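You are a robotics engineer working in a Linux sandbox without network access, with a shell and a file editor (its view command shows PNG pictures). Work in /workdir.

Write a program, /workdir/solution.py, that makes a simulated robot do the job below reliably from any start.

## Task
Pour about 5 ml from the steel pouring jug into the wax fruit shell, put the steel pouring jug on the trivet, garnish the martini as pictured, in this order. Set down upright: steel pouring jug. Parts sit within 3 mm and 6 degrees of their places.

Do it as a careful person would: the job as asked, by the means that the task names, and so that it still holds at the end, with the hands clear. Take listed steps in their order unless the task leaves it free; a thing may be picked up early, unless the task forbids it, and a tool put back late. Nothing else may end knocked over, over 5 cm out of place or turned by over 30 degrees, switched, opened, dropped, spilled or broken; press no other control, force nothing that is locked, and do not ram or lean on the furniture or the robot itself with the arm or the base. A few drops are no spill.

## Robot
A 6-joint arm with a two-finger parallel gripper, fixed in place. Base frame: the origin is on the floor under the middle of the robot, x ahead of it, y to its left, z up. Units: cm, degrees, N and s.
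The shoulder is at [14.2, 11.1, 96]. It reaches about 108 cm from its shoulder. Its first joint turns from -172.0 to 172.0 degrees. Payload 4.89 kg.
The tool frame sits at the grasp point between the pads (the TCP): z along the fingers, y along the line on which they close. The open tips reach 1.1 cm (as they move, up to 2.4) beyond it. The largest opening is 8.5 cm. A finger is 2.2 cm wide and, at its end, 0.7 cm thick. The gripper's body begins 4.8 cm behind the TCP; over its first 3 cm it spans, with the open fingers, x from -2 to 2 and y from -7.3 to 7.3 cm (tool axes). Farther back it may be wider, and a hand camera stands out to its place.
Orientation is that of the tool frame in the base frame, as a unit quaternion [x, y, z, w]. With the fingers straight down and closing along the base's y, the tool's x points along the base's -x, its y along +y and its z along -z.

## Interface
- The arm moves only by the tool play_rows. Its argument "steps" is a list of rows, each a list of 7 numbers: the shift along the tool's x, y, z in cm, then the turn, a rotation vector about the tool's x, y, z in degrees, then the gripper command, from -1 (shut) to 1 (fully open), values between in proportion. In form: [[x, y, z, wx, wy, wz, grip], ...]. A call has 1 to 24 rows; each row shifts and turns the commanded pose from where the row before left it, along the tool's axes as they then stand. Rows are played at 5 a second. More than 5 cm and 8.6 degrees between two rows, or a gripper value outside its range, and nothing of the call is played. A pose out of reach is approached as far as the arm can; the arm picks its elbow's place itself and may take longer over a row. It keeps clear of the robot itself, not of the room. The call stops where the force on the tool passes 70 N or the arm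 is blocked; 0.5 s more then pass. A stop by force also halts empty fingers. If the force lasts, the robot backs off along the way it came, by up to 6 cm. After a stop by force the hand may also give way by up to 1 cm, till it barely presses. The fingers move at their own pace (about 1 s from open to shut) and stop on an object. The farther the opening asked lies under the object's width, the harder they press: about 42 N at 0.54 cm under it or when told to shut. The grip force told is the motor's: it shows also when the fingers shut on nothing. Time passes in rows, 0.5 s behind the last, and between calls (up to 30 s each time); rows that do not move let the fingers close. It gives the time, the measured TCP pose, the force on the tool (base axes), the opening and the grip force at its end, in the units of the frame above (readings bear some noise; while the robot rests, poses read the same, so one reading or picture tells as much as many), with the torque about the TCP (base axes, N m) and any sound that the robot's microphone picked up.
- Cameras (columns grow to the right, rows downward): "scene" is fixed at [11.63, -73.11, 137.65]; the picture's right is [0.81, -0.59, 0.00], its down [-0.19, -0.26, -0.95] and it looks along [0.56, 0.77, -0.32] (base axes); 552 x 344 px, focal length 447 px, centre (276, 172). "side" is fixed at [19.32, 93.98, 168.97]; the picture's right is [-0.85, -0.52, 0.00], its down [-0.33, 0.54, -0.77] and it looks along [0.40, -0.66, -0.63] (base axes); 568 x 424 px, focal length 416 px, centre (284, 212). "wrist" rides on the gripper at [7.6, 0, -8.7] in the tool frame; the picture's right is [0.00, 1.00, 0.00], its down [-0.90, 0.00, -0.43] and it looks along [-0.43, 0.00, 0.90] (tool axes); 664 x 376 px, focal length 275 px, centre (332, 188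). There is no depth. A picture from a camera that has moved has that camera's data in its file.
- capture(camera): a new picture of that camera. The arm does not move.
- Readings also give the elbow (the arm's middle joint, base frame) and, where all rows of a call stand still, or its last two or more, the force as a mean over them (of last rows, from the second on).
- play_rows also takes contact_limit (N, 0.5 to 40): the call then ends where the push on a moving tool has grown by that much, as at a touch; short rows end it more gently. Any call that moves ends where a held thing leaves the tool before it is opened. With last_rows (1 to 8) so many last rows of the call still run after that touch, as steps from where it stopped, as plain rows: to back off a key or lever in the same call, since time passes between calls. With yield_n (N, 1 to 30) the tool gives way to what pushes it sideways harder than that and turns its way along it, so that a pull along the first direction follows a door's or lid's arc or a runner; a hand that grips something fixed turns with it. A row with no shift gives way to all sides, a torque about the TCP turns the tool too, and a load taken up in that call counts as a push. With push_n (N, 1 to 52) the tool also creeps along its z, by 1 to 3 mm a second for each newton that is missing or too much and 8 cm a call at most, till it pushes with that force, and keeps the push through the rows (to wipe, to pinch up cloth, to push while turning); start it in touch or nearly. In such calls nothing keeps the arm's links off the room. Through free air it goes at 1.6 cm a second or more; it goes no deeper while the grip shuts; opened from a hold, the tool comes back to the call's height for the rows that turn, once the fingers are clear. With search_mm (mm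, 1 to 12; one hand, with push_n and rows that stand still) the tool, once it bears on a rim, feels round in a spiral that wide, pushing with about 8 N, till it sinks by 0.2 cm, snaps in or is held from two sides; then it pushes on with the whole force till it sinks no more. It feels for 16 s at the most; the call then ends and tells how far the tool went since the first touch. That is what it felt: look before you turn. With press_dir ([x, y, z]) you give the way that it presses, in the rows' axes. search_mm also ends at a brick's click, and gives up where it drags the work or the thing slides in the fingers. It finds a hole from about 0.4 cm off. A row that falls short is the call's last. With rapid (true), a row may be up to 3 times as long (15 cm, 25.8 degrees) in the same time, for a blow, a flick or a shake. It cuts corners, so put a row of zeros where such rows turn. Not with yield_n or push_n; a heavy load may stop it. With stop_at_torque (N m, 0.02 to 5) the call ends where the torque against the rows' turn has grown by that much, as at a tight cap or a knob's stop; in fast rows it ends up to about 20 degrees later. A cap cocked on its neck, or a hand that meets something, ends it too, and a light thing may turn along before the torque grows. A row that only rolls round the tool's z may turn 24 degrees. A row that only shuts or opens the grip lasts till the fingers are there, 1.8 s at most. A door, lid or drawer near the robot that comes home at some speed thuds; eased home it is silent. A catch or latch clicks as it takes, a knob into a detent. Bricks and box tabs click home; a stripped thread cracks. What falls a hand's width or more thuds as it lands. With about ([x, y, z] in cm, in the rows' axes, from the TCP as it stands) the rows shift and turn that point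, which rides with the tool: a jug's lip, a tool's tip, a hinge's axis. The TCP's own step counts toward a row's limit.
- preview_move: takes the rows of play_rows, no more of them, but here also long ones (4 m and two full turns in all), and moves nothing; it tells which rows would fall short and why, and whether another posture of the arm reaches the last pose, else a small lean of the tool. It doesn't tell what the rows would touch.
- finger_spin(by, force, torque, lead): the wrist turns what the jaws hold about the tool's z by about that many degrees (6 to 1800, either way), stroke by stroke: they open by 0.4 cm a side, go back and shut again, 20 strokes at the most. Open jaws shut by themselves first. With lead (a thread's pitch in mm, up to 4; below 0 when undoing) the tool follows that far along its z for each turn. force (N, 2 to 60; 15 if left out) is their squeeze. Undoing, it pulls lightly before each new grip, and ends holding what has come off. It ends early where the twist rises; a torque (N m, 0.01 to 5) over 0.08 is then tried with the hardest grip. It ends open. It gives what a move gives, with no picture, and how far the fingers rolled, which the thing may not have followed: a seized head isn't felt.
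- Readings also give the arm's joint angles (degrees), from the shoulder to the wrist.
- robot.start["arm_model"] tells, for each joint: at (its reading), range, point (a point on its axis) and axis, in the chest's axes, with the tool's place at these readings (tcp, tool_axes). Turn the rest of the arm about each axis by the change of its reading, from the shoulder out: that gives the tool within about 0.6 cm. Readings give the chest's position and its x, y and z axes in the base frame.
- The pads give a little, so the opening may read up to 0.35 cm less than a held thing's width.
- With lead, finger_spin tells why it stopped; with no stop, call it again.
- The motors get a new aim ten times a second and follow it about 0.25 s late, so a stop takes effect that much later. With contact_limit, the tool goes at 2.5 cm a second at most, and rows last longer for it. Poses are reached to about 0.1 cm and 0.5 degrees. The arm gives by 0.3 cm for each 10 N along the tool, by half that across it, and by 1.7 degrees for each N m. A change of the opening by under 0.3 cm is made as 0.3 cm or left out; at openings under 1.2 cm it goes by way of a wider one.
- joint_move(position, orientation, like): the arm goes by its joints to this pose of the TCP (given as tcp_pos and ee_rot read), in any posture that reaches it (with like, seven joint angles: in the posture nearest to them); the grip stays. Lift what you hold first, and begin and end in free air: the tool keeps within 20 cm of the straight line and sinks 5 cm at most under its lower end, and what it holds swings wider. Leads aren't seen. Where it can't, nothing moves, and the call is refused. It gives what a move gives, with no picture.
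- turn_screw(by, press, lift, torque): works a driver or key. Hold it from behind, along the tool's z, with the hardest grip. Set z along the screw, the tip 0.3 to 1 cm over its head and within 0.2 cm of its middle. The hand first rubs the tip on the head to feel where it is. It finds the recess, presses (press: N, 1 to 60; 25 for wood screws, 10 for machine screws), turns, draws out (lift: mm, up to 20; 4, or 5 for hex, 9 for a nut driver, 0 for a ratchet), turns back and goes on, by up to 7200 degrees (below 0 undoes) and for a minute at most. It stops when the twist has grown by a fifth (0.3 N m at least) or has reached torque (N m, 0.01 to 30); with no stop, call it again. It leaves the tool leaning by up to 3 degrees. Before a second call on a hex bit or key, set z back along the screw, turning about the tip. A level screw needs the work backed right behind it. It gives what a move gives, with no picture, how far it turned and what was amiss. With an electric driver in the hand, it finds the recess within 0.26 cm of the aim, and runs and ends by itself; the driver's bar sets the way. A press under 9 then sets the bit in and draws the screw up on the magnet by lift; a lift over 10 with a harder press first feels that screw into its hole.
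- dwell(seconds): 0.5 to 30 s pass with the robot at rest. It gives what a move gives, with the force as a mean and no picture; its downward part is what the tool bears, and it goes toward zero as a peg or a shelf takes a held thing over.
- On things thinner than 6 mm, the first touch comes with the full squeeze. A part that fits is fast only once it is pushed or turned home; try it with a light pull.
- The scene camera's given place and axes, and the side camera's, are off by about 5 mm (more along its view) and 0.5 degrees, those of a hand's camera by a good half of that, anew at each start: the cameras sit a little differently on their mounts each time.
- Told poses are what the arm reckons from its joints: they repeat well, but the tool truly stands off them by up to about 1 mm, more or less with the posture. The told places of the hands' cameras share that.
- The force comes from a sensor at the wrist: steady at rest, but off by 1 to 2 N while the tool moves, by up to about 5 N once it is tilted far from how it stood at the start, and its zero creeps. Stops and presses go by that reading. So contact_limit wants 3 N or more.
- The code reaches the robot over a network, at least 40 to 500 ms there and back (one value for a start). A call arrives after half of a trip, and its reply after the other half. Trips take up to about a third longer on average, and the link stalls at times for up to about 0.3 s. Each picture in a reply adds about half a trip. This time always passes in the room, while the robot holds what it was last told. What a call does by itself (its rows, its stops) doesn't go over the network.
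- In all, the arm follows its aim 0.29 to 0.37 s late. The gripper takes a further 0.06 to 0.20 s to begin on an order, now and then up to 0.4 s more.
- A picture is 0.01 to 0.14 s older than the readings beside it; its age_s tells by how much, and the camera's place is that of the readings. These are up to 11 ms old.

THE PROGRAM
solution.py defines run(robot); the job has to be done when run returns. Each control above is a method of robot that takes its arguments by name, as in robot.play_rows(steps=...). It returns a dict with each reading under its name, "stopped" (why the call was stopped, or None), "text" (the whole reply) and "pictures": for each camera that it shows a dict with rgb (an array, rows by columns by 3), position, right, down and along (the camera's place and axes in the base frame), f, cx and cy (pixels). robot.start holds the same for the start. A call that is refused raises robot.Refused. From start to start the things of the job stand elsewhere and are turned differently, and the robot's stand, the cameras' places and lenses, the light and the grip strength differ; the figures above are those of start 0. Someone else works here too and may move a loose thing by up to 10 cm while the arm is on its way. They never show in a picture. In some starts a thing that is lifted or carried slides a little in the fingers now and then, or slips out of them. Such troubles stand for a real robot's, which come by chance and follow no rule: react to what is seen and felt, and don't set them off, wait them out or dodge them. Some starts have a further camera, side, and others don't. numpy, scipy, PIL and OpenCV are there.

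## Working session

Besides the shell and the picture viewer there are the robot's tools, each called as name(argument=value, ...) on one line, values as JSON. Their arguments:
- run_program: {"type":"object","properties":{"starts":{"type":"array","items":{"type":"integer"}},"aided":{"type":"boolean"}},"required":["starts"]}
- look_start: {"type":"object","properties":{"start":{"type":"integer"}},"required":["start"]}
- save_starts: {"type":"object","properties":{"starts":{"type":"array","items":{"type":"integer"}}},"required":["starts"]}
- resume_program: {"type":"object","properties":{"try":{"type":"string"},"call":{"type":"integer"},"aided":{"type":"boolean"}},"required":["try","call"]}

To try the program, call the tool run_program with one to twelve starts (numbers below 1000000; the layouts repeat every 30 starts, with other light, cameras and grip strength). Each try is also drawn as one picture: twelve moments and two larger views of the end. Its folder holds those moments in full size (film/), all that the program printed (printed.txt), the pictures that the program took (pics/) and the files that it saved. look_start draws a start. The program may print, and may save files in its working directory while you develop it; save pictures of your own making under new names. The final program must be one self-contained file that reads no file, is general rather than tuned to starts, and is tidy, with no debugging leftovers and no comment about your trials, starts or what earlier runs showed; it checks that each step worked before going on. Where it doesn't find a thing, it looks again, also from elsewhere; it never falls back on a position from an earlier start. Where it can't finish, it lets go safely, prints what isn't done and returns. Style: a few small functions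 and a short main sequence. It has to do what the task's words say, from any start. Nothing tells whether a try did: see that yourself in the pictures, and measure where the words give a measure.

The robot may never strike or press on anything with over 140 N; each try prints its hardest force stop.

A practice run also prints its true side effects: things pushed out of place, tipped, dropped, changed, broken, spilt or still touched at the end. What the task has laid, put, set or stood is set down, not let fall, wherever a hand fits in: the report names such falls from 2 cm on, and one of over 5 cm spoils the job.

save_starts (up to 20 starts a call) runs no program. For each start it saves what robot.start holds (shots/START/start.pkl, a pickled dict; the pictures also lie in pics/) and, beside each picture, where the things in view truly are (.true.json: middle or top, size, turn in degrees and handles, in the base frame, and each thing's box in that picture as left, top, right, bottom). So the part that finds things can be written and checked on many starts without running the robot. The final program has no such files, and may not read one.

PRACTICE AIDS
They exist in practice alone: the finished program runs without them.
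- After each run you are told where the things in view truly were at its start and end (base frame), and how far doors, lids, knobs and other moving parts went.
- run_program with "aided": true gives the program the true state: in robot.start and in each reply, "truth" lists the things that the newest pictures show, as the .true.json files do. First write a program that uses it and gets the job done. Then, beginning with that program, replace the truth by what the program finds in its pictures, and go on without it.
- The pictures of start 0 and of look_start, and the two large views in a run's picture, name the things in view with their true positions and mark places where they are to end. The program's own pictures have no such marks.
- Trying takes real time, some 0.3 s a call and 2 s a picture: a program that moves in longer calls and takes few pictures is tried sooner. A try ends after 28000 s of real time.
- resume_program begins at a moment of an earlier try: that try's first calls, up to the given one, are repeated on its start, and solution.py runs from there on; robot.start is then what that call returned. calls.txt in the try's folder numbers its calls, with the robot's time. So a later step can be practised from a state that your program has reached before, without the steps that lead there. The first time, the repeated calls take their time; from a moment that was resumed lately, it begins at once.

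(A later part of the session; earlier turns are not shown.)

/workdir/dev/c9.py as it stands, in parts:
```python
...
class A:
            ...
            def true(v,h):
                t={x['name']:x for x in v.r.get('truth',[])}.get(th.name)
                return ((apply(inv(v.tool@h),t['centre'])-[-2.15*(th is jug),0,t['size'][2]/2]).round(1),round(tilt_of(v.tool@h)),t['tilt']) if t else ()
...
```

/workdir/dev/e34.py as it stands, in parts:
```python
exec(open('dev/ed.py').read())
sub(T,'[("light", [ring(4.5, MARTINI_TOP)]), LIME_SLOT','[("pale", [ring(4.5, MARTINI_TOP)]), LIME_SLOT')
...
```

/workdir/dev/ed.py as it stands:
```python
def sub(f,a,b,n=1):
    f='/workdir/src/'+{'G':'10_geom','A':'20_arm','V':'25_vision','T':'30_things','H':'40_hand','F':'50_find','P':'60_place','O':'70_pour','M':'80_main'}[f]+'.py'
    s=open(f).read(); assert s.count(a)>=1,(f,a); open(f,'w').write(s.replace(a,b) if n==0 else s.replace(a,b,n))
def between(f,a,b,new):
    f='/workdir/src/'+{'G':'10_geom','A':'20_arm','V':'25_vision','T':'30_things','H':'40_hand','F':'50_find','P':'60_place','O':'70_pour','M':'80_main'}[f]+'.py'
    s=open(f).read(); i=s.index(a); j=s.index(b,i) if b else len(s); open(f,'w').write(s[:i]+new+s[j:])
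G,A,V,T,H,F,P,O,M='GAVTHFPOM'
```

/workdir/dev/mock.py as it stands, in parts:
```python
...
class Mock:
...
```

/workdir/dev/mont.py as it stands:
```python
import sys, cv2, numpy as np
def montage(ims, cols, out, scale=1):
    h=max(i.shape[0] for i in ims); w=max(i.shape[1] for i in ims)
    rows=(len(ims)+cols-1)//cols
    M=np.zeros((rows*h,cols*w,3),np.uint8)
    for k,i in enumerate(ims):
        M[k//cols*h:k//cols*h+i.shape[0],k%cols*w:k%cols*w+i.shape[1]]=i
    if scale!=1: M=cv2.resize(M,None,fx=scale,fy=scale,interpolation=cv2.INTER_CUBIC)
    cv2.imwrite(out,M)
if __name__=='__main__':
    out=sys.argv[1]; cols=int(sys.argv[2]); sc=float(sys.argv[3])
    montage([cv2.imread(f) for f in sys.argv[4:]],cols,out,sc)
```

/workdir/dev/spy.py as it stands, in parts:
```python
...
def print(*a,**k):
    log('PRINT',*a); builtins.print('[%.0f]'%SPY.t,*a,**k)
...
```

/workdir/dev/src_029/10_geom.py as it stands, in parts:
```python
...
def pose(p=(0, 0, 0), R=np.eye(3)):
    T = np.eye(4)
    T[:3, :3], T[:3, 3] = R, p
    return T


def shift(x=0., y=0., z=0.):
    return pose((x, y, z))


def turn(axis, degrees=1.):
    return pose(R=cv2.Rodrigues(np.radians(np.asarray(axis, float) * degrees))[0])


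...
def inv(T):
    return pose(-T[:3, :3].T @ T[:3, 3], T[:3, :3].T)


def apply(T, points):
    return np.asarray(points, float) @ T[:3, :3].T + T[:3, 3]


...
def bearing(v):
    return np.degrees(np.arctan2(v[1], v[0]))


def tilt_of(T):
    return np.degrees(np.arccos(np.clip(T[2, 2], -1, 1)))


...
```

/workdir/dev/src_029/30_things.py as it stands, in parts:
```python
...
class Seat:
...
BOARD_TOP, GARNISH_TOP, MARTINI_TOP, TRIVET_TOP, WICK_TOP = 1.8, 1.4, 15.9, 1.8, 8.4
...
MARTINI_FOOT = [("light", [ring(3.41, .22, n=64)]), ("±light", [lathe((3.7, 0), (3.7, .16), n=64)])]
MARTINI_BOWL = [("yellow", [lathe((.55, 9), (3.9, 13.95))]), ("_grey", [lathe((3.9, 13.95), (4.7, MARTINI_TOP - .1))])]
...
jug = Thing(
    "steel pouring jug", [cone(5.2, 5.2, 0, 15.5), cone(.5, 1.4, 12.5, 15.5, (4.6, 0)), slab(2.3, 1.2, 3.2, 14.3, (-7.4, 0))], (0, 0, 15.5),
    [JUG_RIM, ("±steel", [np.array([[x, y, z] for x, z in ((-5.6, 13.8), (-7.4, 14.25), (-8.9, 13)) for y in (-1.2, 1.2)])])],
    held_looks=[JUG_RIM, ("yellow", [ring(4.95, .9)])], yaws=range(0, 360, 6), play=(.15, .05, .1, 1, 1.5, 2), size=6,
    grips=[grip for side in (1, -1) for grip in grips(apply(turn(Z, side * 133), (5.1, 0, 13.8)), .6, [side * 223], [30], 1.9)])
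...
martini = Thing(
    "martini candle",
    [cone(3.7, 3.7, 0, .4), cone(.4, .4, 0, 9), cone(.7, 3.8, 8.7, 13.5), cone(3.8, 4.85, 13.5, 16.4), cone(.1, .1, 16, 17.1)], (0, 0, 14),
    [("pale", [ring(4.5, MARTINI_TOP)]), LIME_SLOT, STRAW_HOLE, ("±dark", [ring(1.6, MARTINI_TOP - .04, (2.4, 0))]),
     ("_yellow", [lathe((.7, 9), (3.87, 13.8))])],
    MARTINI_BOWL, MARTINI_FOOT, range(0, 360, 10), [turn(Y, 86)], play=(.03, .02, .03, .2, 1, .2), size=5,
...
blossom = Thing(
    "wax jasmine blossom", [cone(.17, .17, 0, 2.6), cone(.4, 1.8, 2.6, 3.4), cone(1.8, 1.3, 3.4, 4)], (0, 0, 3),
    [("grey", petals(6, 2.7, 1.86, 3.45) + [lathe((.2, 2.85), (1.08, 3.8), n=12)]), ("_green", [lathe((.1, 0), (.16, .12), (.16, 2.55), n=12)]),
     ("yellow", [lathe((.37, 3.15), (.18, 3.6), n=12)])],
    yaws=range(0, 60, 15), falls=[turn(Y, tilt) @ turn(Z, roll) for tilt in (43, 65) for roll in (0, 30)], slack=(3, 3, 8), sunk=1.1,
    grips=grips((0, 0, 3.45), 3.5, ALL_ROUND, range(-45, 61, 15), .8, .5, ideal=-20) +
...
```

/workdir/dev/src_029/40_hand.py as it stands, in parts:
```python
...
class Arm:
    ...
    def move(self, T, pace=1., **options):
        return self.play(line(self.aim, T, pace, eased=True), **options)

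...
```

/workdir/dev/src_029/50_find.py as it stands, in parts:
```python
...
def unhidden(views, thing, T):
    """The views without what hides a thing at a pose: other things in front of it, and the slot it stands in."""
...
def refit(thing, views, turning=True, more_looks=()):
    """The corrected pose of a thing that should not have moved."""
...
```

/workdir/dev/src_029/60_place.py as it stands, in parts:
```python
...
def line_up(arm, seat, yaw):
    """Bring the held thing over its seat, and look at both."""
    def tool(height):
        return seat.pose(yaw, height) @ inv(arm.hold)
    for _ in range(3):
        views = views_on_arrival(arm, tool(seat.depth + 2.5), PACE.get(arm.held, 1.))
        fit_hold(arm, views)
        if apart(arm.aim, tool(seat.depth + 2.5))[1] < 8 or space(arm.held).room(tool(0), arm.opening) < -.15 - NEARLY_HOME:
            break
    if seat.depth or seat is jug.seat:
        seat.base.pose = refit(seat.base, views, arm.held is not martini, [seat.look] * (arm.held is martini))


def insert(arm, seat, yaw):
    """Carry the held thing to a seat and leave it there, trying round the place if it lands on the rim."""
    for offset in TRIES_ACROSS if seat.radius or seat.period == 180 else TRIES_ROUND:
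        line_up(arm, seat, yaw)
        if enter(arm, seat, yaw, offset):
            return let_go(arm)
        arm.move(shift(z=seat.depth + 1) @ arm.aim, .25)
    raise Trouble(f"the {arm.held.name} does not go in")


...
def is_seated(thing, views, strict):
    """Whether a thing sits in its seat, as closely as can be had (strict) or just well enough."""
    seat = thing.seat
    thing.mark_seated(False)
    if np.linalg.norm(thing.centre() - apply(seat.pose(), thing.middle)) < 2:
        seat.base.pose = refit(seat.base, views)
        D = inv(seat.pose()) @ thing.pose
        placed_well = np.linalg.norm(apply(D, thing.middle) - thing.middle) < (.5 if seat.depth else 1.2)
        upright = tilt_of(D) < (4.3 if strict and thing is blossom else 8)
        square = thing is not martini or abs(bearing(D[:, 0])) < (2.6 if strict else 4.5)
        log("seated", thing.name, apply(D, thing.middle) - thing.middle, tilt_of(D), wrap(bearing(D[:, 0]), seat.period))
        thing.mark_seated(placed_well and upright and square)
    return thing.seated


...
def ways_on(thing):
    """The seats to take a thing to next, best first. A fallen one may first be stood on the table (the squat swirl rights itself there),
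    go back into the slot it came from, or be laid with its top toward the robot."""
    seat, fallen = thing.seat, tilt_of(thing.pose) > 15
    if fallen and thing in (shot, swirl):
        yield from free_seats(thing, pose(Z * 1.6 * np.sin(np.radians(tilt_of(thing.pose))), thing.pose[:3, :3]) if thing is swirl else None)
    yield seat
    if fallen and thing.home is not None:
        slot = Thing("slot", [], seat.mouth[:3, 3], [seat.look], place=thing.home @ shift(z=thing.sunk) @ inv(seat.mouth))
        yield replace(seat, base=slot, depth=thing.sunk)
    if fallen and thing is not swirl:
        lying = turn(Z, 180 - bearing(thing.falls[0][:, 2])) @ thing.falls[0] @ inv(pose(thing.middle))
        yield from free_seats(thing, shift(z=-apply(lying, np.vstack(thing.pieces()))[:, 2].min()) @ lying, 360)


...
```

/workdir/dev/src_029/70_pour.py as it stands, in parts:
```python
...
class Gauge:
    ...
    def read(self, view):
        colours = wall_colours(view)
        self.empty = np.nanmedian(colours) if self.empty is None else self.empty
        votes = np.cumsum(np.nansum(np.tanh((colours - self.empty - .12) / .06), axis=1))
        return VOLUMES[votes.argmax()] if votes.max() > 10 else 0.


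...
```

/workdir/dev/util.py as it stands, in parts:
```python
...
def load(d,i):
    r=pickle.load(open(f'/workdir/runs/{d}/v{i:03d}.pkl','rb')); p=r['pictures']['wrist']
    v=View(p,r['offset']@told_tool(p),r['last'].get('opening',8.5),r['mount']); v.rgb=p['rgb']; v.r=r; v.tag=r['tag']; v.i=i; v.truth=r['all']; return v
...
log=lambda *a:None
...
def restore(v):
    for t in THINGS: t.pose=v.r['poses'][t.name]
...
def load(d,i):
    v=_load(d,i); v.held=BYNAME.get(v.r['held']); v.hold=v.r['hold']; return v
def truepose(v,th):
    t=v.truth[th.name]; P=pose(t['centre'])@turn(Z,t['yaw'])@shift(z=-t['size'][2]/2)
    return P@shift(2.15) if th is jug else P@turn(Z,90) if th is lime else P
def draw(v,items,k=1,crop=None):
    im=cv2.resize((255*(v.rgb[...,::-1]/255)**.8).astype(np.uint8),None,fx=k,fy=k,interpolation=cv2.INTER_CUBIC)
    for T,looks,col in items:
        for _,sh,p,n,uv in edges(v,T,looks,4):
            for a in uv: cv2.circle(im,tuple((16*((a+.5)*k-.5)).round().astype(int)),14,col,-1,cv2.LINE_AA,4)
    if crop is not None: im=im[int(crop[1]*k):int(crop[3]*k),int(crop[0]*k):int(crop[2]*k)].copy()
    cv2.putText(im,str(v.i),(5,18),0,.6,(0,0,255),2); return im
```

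View /workdir/dev/o.png

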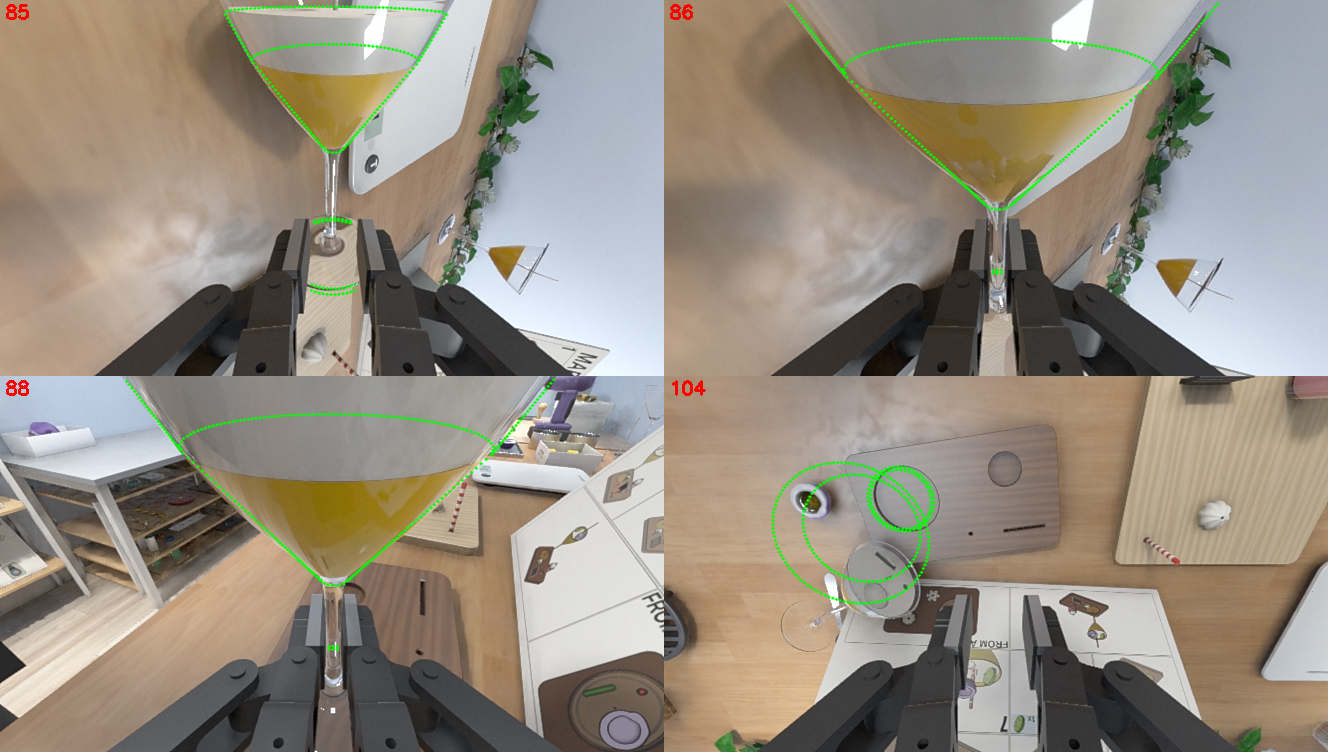

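```bash
cd /workdir && cat > dev/t26.py <<'EOF'
from util import *
import re
for f in sorted(glob.glob('runs/02[1-9]_start*/log.txt')):
    t=open(f).read(); d=f.split('/')[1]
    for m in re.finditer(r'v(\d+) c\d+ seated wax jasmine blossom \[(.*?)\] (\S+)',t):
        r=pickle.load(open(f'runs/{d}/v{int(m[1]):03d}.pkl','rb')); b=r['all'].get(blossom.name)
        if not b: continue
        before=t[:m.start()]; low=re.findall(r'lowered wax jasmine blossom (.*)',before)[-1]; stem=re.findall(r'stem (.*)',before)[-1]; pl=re.findall(r'plan wax jasmine blossom \S+ \[(.*?)\]',before)[-1].split()
        lean=tilt_of(turn(np.array(pl[3:6],float)))
        print(d,'true',b.get('tilt',0),'meas',m[3],'off %.2f'%np.linalg.norm(np.array(m[2].split(),float)[:2]),'lean %.0f'%lean,'|',low[:50],'|',stem[:60])
EOF
python dev/t26.py | sort -k3,3n | cut -c1-200
```

```text
021_start1 true 0 meas 1.07 off 0.04 lean 30 | [0. 0.] left -0.01 [-0.    0.01] [-1.1 -0.5  1.6] | 0.65 [ 0.   -0.    0.   -0.92 -1.08 -0.  ]
021_start13 true 0 meas 0.56 off 0.03 lean 30 | [0. 0.] left -0.00 [-0.   -0.03] [-0.8  0.4 -1.7] | 0.52 [-0.   -0.    0.    0.31  0.12  0.  ]
021_start20 true 0 meas 2.10 off 0.10 lean 30 | [0. 0.] left -0.00 [0.06 0.02] [0.3 1.1 2.5] | 0.48 [-0.   -0.   -0.   -2.61  1.22 -0.  ]
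021_start24 true 0 meas 0.20 off 0.10 lean 30 | [0. 0.] left -0.04 [-0.02 -0.02] [-0.1  2.1  0.9] | 0.68 [ 0.    0.    0.   -1.33 -0.05  0.  ]
021_start27 true 0 meas 0.49 off 0.13 lean 30 | [0. 0.] left -0.01 [0.01 0.02] [-0.9  0.7  0. ] | 0.65 [ 0.   -0.    0.   -1.34 -0.99 -0.  ]
023_start34 true 0 meas 0.49 off 0.10 lean 30 | [0. 0.] left -0.00 [-0.03  0.04] [-0.9  0.   1.7] | 0.57 [ 0.    0.   -0.    0.5   0.59 -0.  ]
023_start36 true 0 meas 0.84 off 0.06 lean 30 | [0. 0.] left 0.03 [-0.04 -0.01] [0.4 0.2 1.3] | 0.67 [ 0.   -0.    0.   -1.15 -0.01  0.  ]
023_start46 true 0 meas 0.35 off 0.07 lean 30 | [0. 0.] left -0.02 [-0.04 -0.02] [-0.3 -0.8  1.9] | 0.64 [ 0.   -0.    0.    0.13 -0.94  0.  ]
023_start48 true 0 meas 1.47 off 0.05 lean 30 | [0. 0.] left 0.01 [ 0.05 -0.05] [-1.6  2.1  1.9] | 0.65 [-0.   -0.    0.   -0.61 -0.96 -0.  ]
023_start49 true 0 meas 1.84 off 0.04 lean 30 | [0. 0.] left -0.02 [-0.02  0.  ] [-0.4 -2.2  1.4] | 0.67 [-0.    0.    0.    1.06 -0.02  0.  ]
023_start51 true 0 meas 1.07 off 0.11 lean 30 | [0. 0.] left -0.03 [-0.05 -0.02] [-0.3 -1.1  1.4] | 0.68 [ 0.   -0.    0.   -2.5  -1.55  0.  ]
023_start55 true 0 meas 1.47 off 0.14 lean 45 | [0. 0.] left 0.03 [-0.02  0.03] [0.5 1.9 2.1] | 0.68 [ 0.    0.01 -0.    1.04  1.23 -0.  ]
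025_start30 true 0 meas 0.34 off 0.04 lean 30 | [0. 0.] left -0.00 [ 0.07 -0.05] [-0.2 -0.7  1.8] | 0.67 [-0.    0.   -0.    0.02  0.25 -0.  ]
025_start31 true 0 meas 0.58 off 0.02 lean 30 | [0. 0.] left 0.01 [ 0.02 -0.06] [1.1 0.3 1.1] | 0.67 [ 0.   -0.    0.01 -0.01 -0.28  0.  ]
025_start32 true 0 meas 0.34 off 0.10 lean 30 | [0. 0.] left 0.17 [ 0.03 -0.01] [0.  2.4 2.7] | 0.67 [ 0.09 -0.    0.06 -0.55 -8.11  0.01]
025_start33 true 0 meas 0.63 off 0.05 lean 30 | [0. 0.] left 0.03 [-0.05  0.02] [ 2.2 -0.6  0.9] | 0.67 [ 0.01 -0.    0.04 -0.17 -0.71  0.  ]
025_start35 true 0 meas 0.70 off 0.07 lean 30 | [0. 0.] left -0.03 [ 0.   -0.05] [-2.1  0.7  1.6] | 0.64 [-0.01  0.01 -0.01  1.69  0.7   0.  ]
025_start39 true 0 meas 0.31 off 0.12 lean 30 | [0.15 0.  ] left -0.03 [-0.04 -0.06] [ 1.3  1.4 -0 | 0.67 [-0.    0.   -0.01 -0.09  0.27  0.  ]
025_start43 true 0 meas 3.18 off 0.12 lean 30 | [-0.15  0.  ] left -0.00 [-0.   -0.02] [-0.9 -2.4  | 0.67 [-0.   -0.    0.01 -0.2  -0.08  0.  ]
025_start45 true 0 meas 0.69 off 0.22 lean 30 | [0. 0.] left -0.01 [-0.   -0.03] [-0.5  0.4  0.9] | 0.62 [-0.   -0.    0.   -0.23  0.21  0.  ]
028_start81 true 0 meas 2.31 off 0.06 lean 30 | [0. 0.] left -0.01 [ 0.04 -0.04] [1.  0.2 0.1] | 0.67 [-0.01  0.    0.    0.06  0.45  0.  ]
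028_start84 true 0 meas 0.55 off 0.04 lean 30 | [0. 0.] left -0.01 [0.04 0.  ] [ 0.5 -0.5  0.8] | 0.67 [ 0.01  0.01  0.02  0.13 -0.73  0.  ]
029_start44 true 0 meas 0.24 off 0.03 lean 30 | [0. 0.] left 0.00 [0.   0.01] [1.9 1.1 3.2] | 0.64 [ 0.02 -0.02 -0.01 -0.85 -0.67  0.  ]
029_start66 true 0 meas 0.62 off 0.03 lean 30 | [0. 0.] left 0.09 [-0.02  0.07] [-1.1 -0.5  0.3] | 0.68 [-0.01 -0.01  0.07 -0.68  0.69 -0.  ]
029_start76 true 0 meas 1.32 off 0.00 lean 30 | [0. 0.] left -0.04 [ 0.01 -0.06] [-0.1  0.2  3.4] | 0.69 [-0.    0.02 -0.02 -0.49  0.58 -0.  ]
029_start77 true 0 meas 1.03 off 0.09 lean 30 | [0. 0.] left -0.04 [0.04 0.05] [0.7 0.1 1.7] | 0.64 [-0.   -0.   -0.02 -0.15 -0.12  0.  ]
029_start80 true 0 meas 3.39 off 0.08 lean 30 | [0. 0.] left 0.07 [ 0.03 -0.06] [-0.2  0.8  0.8] | 0.66 [-0.01 -0.01  0.07 -0.29  1.25 -0.  ]
029_start83 true 0 meas 1.33 off 0.02 lean 30 | [0. 0.] left -0.00 [-0.04  0.04] [1.  0.2 1.3] | 0.68 [ 0.    0.02  0.03  0.39 -0.35 -0.  ]
029_start86 true 0 meas 0.57 off 0.06 lean 30 | [0. 0.] left 0.04 [-0.05  0.03] [ 1.7  1.  -2.3] | 0.64 [ 0.01 -0.    0.05  0.12 -0.78  0.  ]
029_start79 true 2 meas 0.78 off 0.12 lean 30 | [0. 0.] left 0.07 [-0.01  0.07] [0.8 0.9 1.2] | 0.60 [ 0.   -0.02  0.08 -1.82  0.52 -0.  ]
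021_start10 true 3 meas 3.21 off 0.12 lean 45 | [0. 0.] left 0.22 [-0.01 -0.01] [ 0.4 -0.5  1.6] | 0.67 [ 0.   -0.    0.01  0.84 -6.2  -0.  ]
021_start22 true 3 meas 3.22 off 0.30 lean 30 | [ 0.26 -0.15] left -0.00 [0.02 0.06] [-1.2  0.3  1 | 0.69 [ 0.    0.   -0.    0.13  0.6  -0.  ]
021_start8 true 3 meas 2.09 off 0.18 lean 30 | [0. 0.] left 0.05 [-0.04 -0.04] [-0.6  1.4  0.9] | 0.70 [ -0.    -0.    -0.   -11.69   6.48  -0.  ]
025_start37 true 3 meas 4.13 off 0.16 lean 30 | [0. 0.] left 0.03 [0.03 0.01] [3.4 0.6 1.4] | 0.70 [ 0.03  0.03  0.02  4.27 -5.08 -0.  ]
028_start71 true 3 meas 2.99 off 0.30 lean 30 | [0. 0.] left -0.01 [-0.01 -0.01] [-1.1  1.5  0.7] | 0.69 [ 0.01 -0.   -0.01 -0.19  1.39  0.  ]
029_start79 true 3 meas 4.46 off 0.16 lean 30 | [0. 0.] left 0.02 [-0.03 -0.01] [-0.2  0.7  0.5] | 0.67 [ 0.    0.01  0.04  0.88 -0.27  0.  ]
029_start82 true 3 meas 2.77 off 0.22 lean 30 | [0. 0.] left -0.01 [-0.01 -0.01] [1.4 0.9 0. ] | 0.63 [ 0.    0.01  0.01  0.68 -0.4  -0.  ]
021_start17 true 4 meas 3.98 off 0.05 lean 30 | [0. 0.] left -0.00 [ 0.01 -0.02] [ 0.2 -0.2  1.9] | 0.69 [-0.   -0.    0.    0.11  0.7  -0.  ]
021_start3 true 4 meas 3.10 off 0.22 lean 30 | [0. 0.] left -0.00 [-0.06  0.02] [0.2 0.6 2.5] | 0.63 [ 0.    0.    0.    0.84 -0.56  0.  ]
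021_start7 true 4 meas 3.91 off 0.26 lean 30 | [0. 0.] left -0.02 [ 0.01 -0.08] [-1.5  0.4  1.1] | 0.68 [-0.    0.    0.    0.66 -1.16  0.  ]
023_start41 true 4 meas 3.17 off 0.19 lean 30 | [0. 0.] left 0.01 [-0.02 -0.04] [0.6 2.7 1.8] | 0.60 [ 0.    0.    0.    1.36 -0.05 -0.  ]
023_start42 true 4 meas 3.58 off 0.28 lean 45 | [0.15 0.  ] left 0.00 [-0.06  0.07] [0.1 0.1 1.7] | 0.71 [-0.   -0.   -0.    0.23  0.65 -0.  ]
025_start38 true 4 meas 2.78 off 0.27 lean 30 | [0. 0.] left -0.04 [-0.01  0.05] [0.3 1.2 0.9] | 0.65 [ 0.   -0.   -0.01 -0.02  0.09 -0.  ]
025_start40 true 4 meas 3.13 off 0.18 lean 60 | [-0.26  0.15] left 0.03 [ 0.06 -0.01] [-0.3  0.1   | 0.33 [ 0.    0.    0.01 -0.14 -0.09 -0.  ]
029_start44 true 4 meas 4.38 off 0.17 lean 45 | [0. 0.] left 0.00 [0.02 0.01] [1.2 0.6 3.3] | 0.73 [ 0.02  0.03  0.01  3.74 -2.52  0.  ]
029_start72 true 4 meas 3.56 off 0.22 lean 30 | [0.15 0.  ] left 0.04 [-0.01 -0.03] [-0.4  1.7  1. | 0.62 [0.   0.01 0.03 0.59 0.34 0.  ]
023_start53 true 5 meas 5.37 off 0.30 lean 30 | [0. 0.] left -0.01 [ 0.05 -0.04] [-0.4 -1.   0.8] | 0.67 [-0.    0.    0.   -0.57 -0.38 -0.  ]
023_start58 true 5 meas 7.15 off 0.25 lean 30 | [0. 0.] left -0.01 [0.08 0.01] [-0.9  0.5  0. ] | 0.66 [-0.   -0.    0.    0.18  0.3   0.  ]
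025_start38 true 5 meas 4.73 off 0.38 lean 30 | [0. 0.] left 0.04 [0.01 0.08] [0.9 1.8 1.3] | 0.68 [-0.    0.01  0.05  0.27  1.06 -0.  ]
029_start64 true 5 meas 3.99 off 0.25 lean 30 | [0. 0.] left 0.01 [-0.    0.07] [-1.4  1.3  0.8] | 0.67 [ 0.09  0.08 -0.01  7.38 -8.17 -0.  ]
029_start72 true 5 meas 4.40 off 0.25 lean 45 | [0.15 0.  ] left 0.01 [-0.03  0.1 ] [-0.3  2.1  1. | 0.66 [ 0.    0.    0.01 -0.07 -0.27  0.  ]
021_start4 true 6 meas 7.07 off 0.17 lean 15 | [0. 0.] left -0.00 [-0.02  0.  ] [ 0.  -1.   0.3] | 0.53 [ 0.   -0.    0.   -1.69 -0.72 -0.  ]
023_start59 true 6 meas 5.22 off 0.21 lean 30 | [0.15 0.  ] left -0.00 [-0.03 -0.02] [ 0.8 -1.5  1 | 0.67 [ 0.    0.   -0.    0.06  0.22 -0.  ]
```

```bash
cd /workdir && cat > dev/e35.py <<'EOF'
exec(open('dev/ed.py').read())
sub(P,'    if fallen and thing in (shot, swirl):','    if fallen and thing in (martini, shot, swirl):')
sub(P,'(4.3 if strict and thing is blossom else 8)','(2.6 if strict and thing is blossom else 8)')
sub(P,'''        arm.move(shift(z=seat.depth + 1) @ arm.aim, .25)
    raise''','''        arm.move(shift(z=seat.depth + 1) @ arm.aim, .25)
        arm.move(seat.pose(yaw, seat.depth + 1.5) @ inv(arm.hold), .25)
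    raise''')
EOF
python dev/e35.py; cat dev/mock2.py; sed -n 1,30p dev/mock.py | cut -c1-220; ls shots | tr '\n' ' '
```

```text
import sys,os,time,glob,traceback
sys.path.insert(0,'/workdir/dev')
from mock import *
def one(k,verbose=False):
    G={}
    for f in sorted(glob.glob('/workdir/src/[1-8]*.py')): exec(compile(open(f).read(),f,'exec'),G)
    g=type('g',(),{k:staticmethod(v) if callable(v) else v for k,v in G.items() if not k.startswith('__')})
    m=Mock(k,G); T={t['name']:t for t in m.start['truth']}; true={}
    for th in g.THINGS:
        t=T.get(th.name)
        if t and 'centre' in t and 'size' in t and th not in(g.leaflet,g.trivet,g.garnish_board):
            P=g.pose(t['centre'])@g.turn(g.Z,t['yaw'])@g.turn(g.Y,t['tilt'])@g.shift(z=-t['size'][2]/2)
            if th is g.jug: P=P@g.shift(2.15)
            if th is g.lime: P=P@g.turn(g.Z,90)
            if th is g.martini and t['tilt']>10: P=g.shift(z=.05+90-g.apply(P,np.vstack(th.pieces()))[:,2].min())@P
            true[th]=pickle.load(open('/workdir/dev/lying.pkl','rb')).get(k,{}).get(th.name,P)
    c=T['trivet'].get('top') or T['trivet']['centre']
    true[g.trivet]=g.shift(c[0],c[1],90); true[g.leaflet]=g.shift(c[0]-3,c[1]+63,90); true[g.garnish_board]=true[g.sign]@g.shift(-6.5,8.5,-.4)
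    true.setdefault(g.straw,true[g.sign]@g.shift(1.9,17,-.2))
    out=[]; 
    G['log']=lambda *a: (verbose and print(round(m.t),*a), a[0]=='heel' and a[1]<.4 and out.append('heel%.1f'%a[1]), a[0]=='plan' and os.environ.get('PLAN') and out.append('%s:%.1f'%(a[1].split()[-1][:4] if 'candle' not in a[1] else a[1][:4],a[2])))
    G['print']=lambda *a: (lambda x: x in out or out.append(x))('!'+' '.join(map(str,a)).replace('no way to get hold of the','HOLD'))
    G['note']=lambda *a:None; G['GIVE']={}
    G['sweep']=lambda th,*a,**k:[(.8,true[th])]
    G['fit']=lambda th,*a,**k:(.8,true[th])
    G['refit']=lambda th,*a,**k:th.pose
    G['refine']=lambda L,T,*a,**k:(.8,T)
    G['fit_hold']=lambda *a,**k:None; G['follow_lip']=lambda a,v:v; G['wall_colours']=lambda *a:None; G['mount_by_pads']=lambda v:g.MOUNT
    def read(s,*a): s.n=getattr(s,'n',0)+1; return s.n*.8
    G['Gauge'].read=read
    def lower(arm,P,*a,**k): arm.move(P); return 0.
    G['lower']=lower
    lg=G['let_go']
    def let_go(arm):
        th=arm.held; true[th]=arm.tool@arm.hold; m.w=0; lg(arm)
        if th is g.swirl and g.tilt_of(true[th])>15: true[th]=g.shift(*g.apply(true[th],th.middle)[:2],90)
    G['let_go']=let_go
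    pk=G['pick']; m.w=0
    def pick(arm,th,grip,width,*a): m.w=width; pk(arm,th,grip,width,*a)
    G['pick']=pick
    rep=m.rep
    def rep2(stopped=None): m.o=max(m.o,m.w); return rep(stopped)
    m.rep=rep2
    pl=G['plan']; seen=set()
    def plan(arm,th,seat):
        try: return pl(arm,th,seat)
        except G['Trouble']:
            if th.name not in seen and os.environ.get('WHY'):
                seen.add(th.name); R=[]
                for c,Gp,w in th.grips:
                    A=th.pose@Gp
                    if abs(A[2,1])>.3: continue
                    r=[(g.Space(g.placed(th)).room(P,o),i,P,o) for i,(P,o) in enumerate([(A,w),(A,w+1.6),(A@g.back_off(th),w+1.6),(g.shift(z=3)@A,w+1.6)])]
                    R.append((min(r,key=lambda x:x[0]),Gp,w))
                (r,i,P,o),Gp,w=max(R,key=lambda x:x[0][0])
                who=min([(g.Space([(t.pose,t.solids)],0).room(P,o),t.name) for t in g.THINGS if t is not th and t.pose is not None]+[(g.Space([]).room(P,o),'table')])
                out.append('\n   WHY %s best %.2f stage %d %s seat %.2f tilt %d'%(th.name,r,i,who[1],max(g.access(th,seat.base)(seat.pose(y)@Gp,w) for _,y in seat.yaws()),g.tilt_of(Gp@g.FINGERS_DOWN)))
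            raise
    G['plan']=plan
    rt=G['route']
    def route(A,B,o,load,ob,pace,*a):
        r=rt(A,B,o,load,ob,pace,*a)
        if r is None and verbose:
            print('NOROUTE',[f.name for f in traceback.extract_stack()[5:-1]],A[:3,3],g.joints(A),ob.room(A,o,load),B[:3,3],g.joints(B),ob.room(B,o,load)); pickle.dump((A,B,o,load,{t.name:t.pose for t in g.THINGS},ob.__dict__),open(f'/tmp/nr{k}.pkl','wb')); raise SystemExit
        return r
    G['route']=route
    t0=time.time()
    try: G['run'](m)
    except Exception: out.append(traceback.format_exc()[-600:])
    return 'start %d t %d pics %d cpu %d '%(k,m.t,m.pics,time.time()-t0)+' '.join(out)
if __name__=='__main__':
    np.set_printoptions(precision=2,suppress=True,linewidth=200)
    ks=[int(a) for a in sys.argv[1:] if a!='-v'] or range(30)
    if '-v' in sys.argv: print(one(ks[0],True))
    else:
        import multiprocessing as mp
        with mp.Pool(2) as p:
            for r in p.imap(one,ks): print(r,flush=True)
import pickle,json,glob,sys,os,numpy as np
from scipy.spatial.transform import Rotation as Rot
def truth_of(k):
    T={}
    for f in sorted(glob.glob(f'/workdir/shots/{k}/pics/*.true.json'))+sorted(glob.glob(f'/workdir/shots/{k}/*.true.json')):
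        j=json.load(open(f))
        for t in (j if isinstance(j,list) else j.get('things',j.get('truth'))): T[t['name']]=t
    return list(T.values())
class Mock:
    class Refused(Exception): pass
    def __init__(s,k,G):
        s.G=G; s.start=pickle.load(open(f'/workdir/shots/{k}/start.pkl','rb')); s.start['truth']=truth_of(k); s.t=0; s.o=8.5; s.pics=0
        s.T=G['pose'](s.start['tcp_pos'],Rot.from_quat(s.start['ee_rot']).as_matrix())
    def rep(s,stopped=None): return dict(time_s=s.t,tcp_pos=s.T[:3,3].copy(),ee_rot=Rot.from_matrix(s.T[:3,:3]).as_quat(),opening=s.o,gripper_force=30,force=[0,0,0],torque=[0,0,0],stopped=stopped,text='')
    def play_rows(s,steps,**k):
        assert 1<=len(steps)<=24
        for r in steps:
            assert np.linalg.norm(r[:3])<=5 and np.linalg.norm(r[3:6])<=8.6 and -1<=r[6]<=1,r
            s.T=s.T@s.G['nudge'](np.array(r[:6])); s.o=(r[6]+1)*4.25; s.t+=.2
            if s.G['joints'](s.T) is None: print('UNREACHABLE',s.T[:3,3])
        s.t+=.8; return s.rep()
    def dwell(s,seconds): s.t+=seconds; return s.rep()
    def capture(s,camera):
        C=s.T@s.G['MOUNT']; s.pics+=1
        p=dict(s.start['pictures']['wrist'],position=C[:3,3],right=C[:3,0],down=C[:3,1],along=C[:3,2])
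        return dict(pictures={camera:p},stopped=None)
if __name__=='__main__':
    import runpy,time
    os.makedirs('/tmp/mock',exist_ok=True); os.chdir('/tmp/mock'); time.sleep=lambda s:None
    for k in sys.argv[1:]:
0 1 10 11 12 13 14 15 16 17 18 19 2 20 21 22 23 24 25 26 27 28 29 3 4 5 6 7 8 9 
```

```bash
cd /workdir && cat > dev/t27.py <<'EOF'
from util import *
import re
out={}
for f in sorted(glob.glob('runs/02[0-9]_start*/log.txt')):
    t=open(f).read(); d=f.split('/')[1]; m=re.search(r'STEP assemble martini candle\n.* v(\d+) c\d+ inspect martini candle 0\.[4-9].* (8\d)\.\d+\n',t)
    if m:
        r=pickle.load(open(f'runs/{d}/v{int(m[1])+1:03d}.pkl','rb')); P=r['poses']; s=int(d.split('start')[1])
        out[s]={n:T for n,T in P.items() if T is not None}; print(d,P[martini.name][:3,3],bearing(P[martini.name][:,2]))
pickle.dump(out,open('dev/fallen.pkl','wb'))
EOF
python dev/t27.py; python - <<'EOF'
s=open('/workdir/dev/mock2.py').read()
s=s.replace("m=Mock(k,G);","m=Mock(k%30,G);")
s=s.replace("    out=[]; \n","    real=pickle.load(open('/workdir/dev/fallen.pkl','rb')).get(k,{})\n    for th in g.THINGS:\n        if th.name in real and th not in (g.jug,g.workshop): true[th]=real[th.name]\n    out=[]; \n")
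open('/workdir/dev/mock2.py','w').write(s)
EOF
PLAN=1 OMP_NUM_THREADS=1 timeout 500 python dev/mock2.py $(python -c "import pickle;print(*pickle.load(open('dev/fallen.pkl','rb')))") 2>&1 | tail -22 | cut -c1-220
```

```text
021_start17 [50.314 73.09  93.738] 124.16342051881284
021_start20 [55.442 63.753 93.792] 102.8207285596299
021_start27 [67.104 68.377 93.878] 90.07242935379124
021_start4 [52.773 63.862 94.469] 87.79817499148498
021_start7 [72.688 67.829 93.792] 90.89254409201233
023_start34 [52.886 63.774 94.146] 87.89028705647347
025_start37 [72.502 67.671 93.898] 90.16805229969265
025_start39 [61.582 58.802 93.773] 86.70781005416957
028_start64 [52.923 63.819 94.069] 88.22423863597542
029_start64 [52.837 63.847 93.937] 87.41124104408235
029_start77 [50.34  73.091 93.668] 123.50282222811647
029_start80 [55.267 63.693 94.008] 102.11224127333375
029_start87 [67.295 68.338 93.985] 90.58292157351069
start 17 t 595 pics 184 cpu 15 swir:0.4 mart:4.0 mart:0.8 shot:0.1 swir:0.3 blos:0.7 sign:1.3 stra:0.3 slic:0.5 shel:0.6 !Done.
start 20 t 542 pics 173 cpu 12 mart:2.2 mart:0.9 shot:0.3 swir:0.1 blos:0.5 sign:1.9 stra:0.4 slic:0.7 shel:0.3 !Done.
start 27 t 563 pics 175 cpu 11 mart:8.8 mart:0.5 shot:0.3 swir:0.2 blos:2.5 sign:1.2 stra:0.3 slic:0.5 shel:0.8 !Done.
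start 4 t 558 pics 173 cpu 14 mart:5.8 mart:0.8 shot:0.3 swir:0.2 blos:5.3 sign:2.2 stra:0.4 slic:0.9 shel:0.2 !Done.
start 7 t 595 pics 181 cpu 12 swir:0.4 mart:inf mart:inf mart:inf mart:13.1 mart:0.4 shot:0.3 swir:0.2 blos:1.6 sign:1.7 stra:0.3 slic:0.6 shel:0.7 !Done.
start 34 t 568 pics 168 cpu 14 mart:4.1 mart:0.8 shot:0.5 swir:0.1 blos:5.0 sign:2.2 stra:0.5 slic:0.4 shel:0.5 !Done.
start 37 t 596 pics 181 cpu 13 swir:0.3 mart:inf mart:inf mart:inf mart:13.1 mart:0.4 shot:0.4 swir:0.2 blos:1.7 sign:1.6 stra:0.3 slic:0.6 shel:0.7 !Done.
start 39 t 583 pics 174 cpu 13 mart:4.1 mart:1.1 shot:0.2 swir:0.3 blos:2.9 sign:2.0 stra:0.5 slic:0.6 shel:0.3 !Done.
start 64 t 577 pics 169 cpu 14 mart:4.1 mart:0.8 shot:0.5 swir:0.1 blos:5.1 sign:2.2 stra:0.4 slic:0.4 shel:0.5 !Done.
start 77 t 587 pics 185 cpu 16 swir:0.3 mart:2.7 mart:1.1 shot:0.2 swir:0.3 blos:0.6 sign:1.8 stra:0.4 slic:0.6 shel:0.5 !Done.
start 80 t 542 pics 174 cpu 13 mart:3.5 mart:0.5 shot:0.2 swir:0.1 blos:0.7 sign:1.9 stra:0.4 slic:0.6 shel:0.3 !Done.
start 87 t 559 pics 174 cpu 11 mart:8.8 mart:0.5 shot:0.4 swir:0.2 blos:2.6 sign:1.2 stra:0.3 slic:0.4 shel:1.0 !Done.
```

```bash
cd /workdir && cat > dev/e36.py <<'EOF'
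exec(open('dev/ed.py').read())
sub(P,'    if fallen and thing in (martini, shot, swirl):','''    if fallen and thing is martini:
        yield Seat(board, shift(1.8, 0, BOARD_TOP), 0)
    if fallen and thing in (shot, swirl):''')
sub(P,'''    if seat.depth or seat is jug.seat:
        seat.base.pose = refit(seat.base, views, arm.held is not martini, [seat.look] * (arm.held is martini))''','''    if seat.base is not trivet or seat is jug.seat:
        seat.base.pose = refit(seat.base, views, arm.held is not martini, [martini.seat.look] * (arm.held is martini))''')
sub(P,'''A fallen one may first be stood on the table (the squat swirl rights itself there),
    go back into''','''A fallen one may first be stood on a flat place (the squat swirl rights itself),
    go back into''')
EOF
python dev/e36.py; PLAN=1 OMP_NUM_THREADS=1 timeout 500 python dev/mock2.py $(python -c "import pickle;print(*pickle.load(open('dev/fallen.pkl','rb')))") 2>&1 | tail -22 | cut -c1-220; awk '$1>=446 && $1<=560' runs/025_start37/log.txt | grep -v -E "steered|note" | cut -c1-150 | head -30
```

```text
start 17 t 581 pics 184 cpu 15 swir:0.4 mart:3.9 mart:0.5 shot:0.2 swir:0.3 blos:0.5 sign:1.9 stra:0.3 slic:0.6 shel:0.6 !Done.
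start 20 t 538 pics 173 cpu 12 mart:2.1 mart:0.9 shot:0.3 swir:0.1 blos:0.5 sign:1.9 stra:0.4 slic:0.7 shel:0.3 !Done.
start 27 t 566 pics 175 cpu 12 mart:8.8 mart:0.5 shot:0.3 swir:0.2 blos:2.5 sign:1.2 stra:0.3 slic:0.5 shel:0.8 !Done.
start 4 t 552 pics 173 cpu 12 mart:4.5 mart:0.9 shot:0.3 swir:0.2 blos:5.3 sign:2.2 stra:0.4 slic:0.9 shel:0.2 !Done.
start 7 t 586 pics 182 cpu 12 swir:0.4 mart:10.5 mart:0.4 shot:0.3 swir:0.2 blos:1.6 sign:1.7 stra:0.3 slic:0.6 shel:0.7 !Done.
start 34 t 556 pics 171 cpu 12 mart:4.0 mart:1.0 shot:0.3 swir:0.1 blos:4.6 sign:1.7 stra:0.5 slic:0.9 shel:0.5 !Done.
start 37 t 587 pics 182 cpu 12 swir:0.3 mart:10.6 mart:0.4 shot:0.4 swir:0.2 blos:1.7 sign:1.6 stra:0.3 slic:0.6 shel:0.7 !Done.
start 39 t 576 pics 175 cpu 12 mart:4.0 mart:1.2 shot:0.2 swir:0.3 blos:2.9 sign:2.0 stra:0.5 slic:0.6 shel:0.3 !Done.
start 64 t 559 pics 173 cpu 12 mart:4.0 mart:1.0 shot:0.3 swir:0.2 blos:4.7 sign:1.8 stra:0.4 slic:0.9 shel:0.5 !Done.
start 77 t 586 pics 182 cpu 14 swir:0.3 mart:2.6 mart:1.0 shot:0.3 swir:0.3 blos:0.6 sign:1.8 stra:0.4 slic:0.6 shel:0.5 !Done.
start 80 t 535 pics 174 cpu 12 mart:3.5 mart:0.4 shot:0.2 swir:0.1 blos:0.7 sign:1.9 stra:0.4 slic:0.6 shel:0.3 !Done.
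start 87 t 557 pics 174 cpu 11 mart:8.7 mart:0.5 shot:0.4 swir:0.2 blos:2.6 sign:1.2 stra:0.3 slic:0.4 shel:1.0 !Done.
 446 v97 c217 inspect martini candle 0.53 [-0.33 -0.02  0.07] 87.43
 446 v97 c217 plan martini candle 13.07 [   0.63    0.63   -6.    100.84   41.77 -100.84] [  0.76 345.  ]
 457 v100 c224 refit martini candle 0.55 [-0.06 -0.    0.13 -0.81 -0.85 -0.  ] 3
 462 v100 c226 gripped martini candle [-0.03  0.04  0.05  0.12 -0.1   0.31] 0.72 32.80 [-0.9 -1.6  1.1]
 464 v100 c227 lifted 0.72 33.40 [-0.6 -0.5 -2. ]
 479 v103 c235 refit serving board 0.63 [-0.01 -0.05 -0.    0.   -0.   -0.  ] 2
 485 v104 c238 sounded martini candle 0.10 0.00 [0. 0. 0.]
 486 v104 c239 heel 1.45 1.00
 500 v104 c245 lowered martini candle [0. 0.] left 0.08 [ 0.02 -0.02] [ 0.3 -1.1  0.6]
 512 v107 c253 inspect martini candle 0.55 [-0.13  0.33 -0.08] 0.00
 512 v107 c253 refit serving board 0.45 [ 0.21  0.1   0.   -0.   -0.   -0.7 ] 3
 512 v107 c253 seated martini candle [-0.14 -0.3   0.  ] 0.00 -22.50
 512 v107 c253 plan martini candle 0.41 [  -0.79   -0.     -6.42  -92.71   -0.   -154.29] [0.76 0.  ]
 523 v110 c260 refit martini candle 0.28 [ 0.09  0.12  0.   -0.   -0.   -0.  ] 3
 528 v110 c262 gripped martini candle [ 0.02 -0.02  0.05  0.27 -0.08  0.11] 0.77 32.90 [-0.3 -1.3  2.4]
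 530 v110 c263 lifted 0.77 33.10 [-0.5 -1.4 -1.3]
 530 v111 c264 hold martini candle 0.15 [-0.05 -0.   -0.01  0.06 -0.82 -0.11] 0.61 [-0.19  0.   -0.02 -0.   -1.24  0.01]
 537 v114 c270 hold martini candle 0.69 [-0.   -0.   -0.02  0.01  0.32  0.  ]
 537 v114 c270 refit serving board 0.64 [-0.1  -0.26 -0.    0.   -0.    0.  ] 3
 543 v115 c273 sounded martini candle 0.16 0.00 [0. 0. 0.]
 545 v115 c274 heel 1.45 0.88
 559 v115 c280 lowered martini candle [0. 0.] left 0.04 [-0.08  0.04] [-0.4 -1.4  1.5]
```

```bash
cd /workdir && cat > dev/t28.py <<'EOF'
from util import *
import re
ims=[]; S=[]
for f in sorted(glob.glob('runs/02[589]_start*/log.txt')):
    t=open(f).read(); d=f.split('/')[1]
    for m in re.finditer(r'plan martini.*\n.* v(\d+) c\d+ refit martini candle (\S+) (\[.*\]) (\d)',t):
        i,n=int(m[1]),int(m[4]); V=[load(d,k) for k in range(i-n+1,i+1)]; restore(V[-1])
        if tilt_of(martini.pose)>15: continue
        S.append((float(m[2]),d,i,n,m[3],apply(inv(martini.pose),V[-1].camera[:3,3])[2]))
S.sort(); print([s[0] for s in S])
for s,d,i,n,st,h in S[:4]:
    V=[load(d,k) for k in range(i-n+1,i+1)]; restore(V[-1]); T=truepose(V[-1],martini); print(s,d,i,st,'cam z %.1f'%h)
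    W=list(unhidden(V,martini,T)); ims+= [draw(w,[(T,MARTINI_BOWL,(0,255,0)),(T,MARTINI_FOOT,(255,0,0))],.75) for w in (W[0],W[-1])]
cv2.imwrite('dev/o.png',np.vstack([np.hstack(ims[k:k+2]) for k in (0,2,4,6)]))
EOF
python dev/t28.py
```

```text
[0.24, 0.26, 0.28, 0.34, 0.34, 0.36, 0.36, 0.37, 0.37, 0.39, 0.4, 0.4, 0.42, 0.42, 0.42, 0.42, 0.43, 0.43, 0.44, 0.45, 0.45, 0.46, 0.47, 0.49, 0.5, 0.52, 0.53, 0.53, 0.54, 0.58, 0.63]
0.24 028_start81 83 [-0.06 -0.21  0.   -0.   -0.   -0.  ] cam z 7.0
0.26 025_start30 77 [ 0.05  0.13 -0.   -0.   -0.    0.  ] cam z 6.8
0.28 025_start37 110 [ 0.09  0.12  0.   -0.   -0.   -0.  ] cam z 6.7
0.34 028_start44 274 [-0.07 -0.03  0.   -0.    0.   -0.  ] cam z 8.8
```

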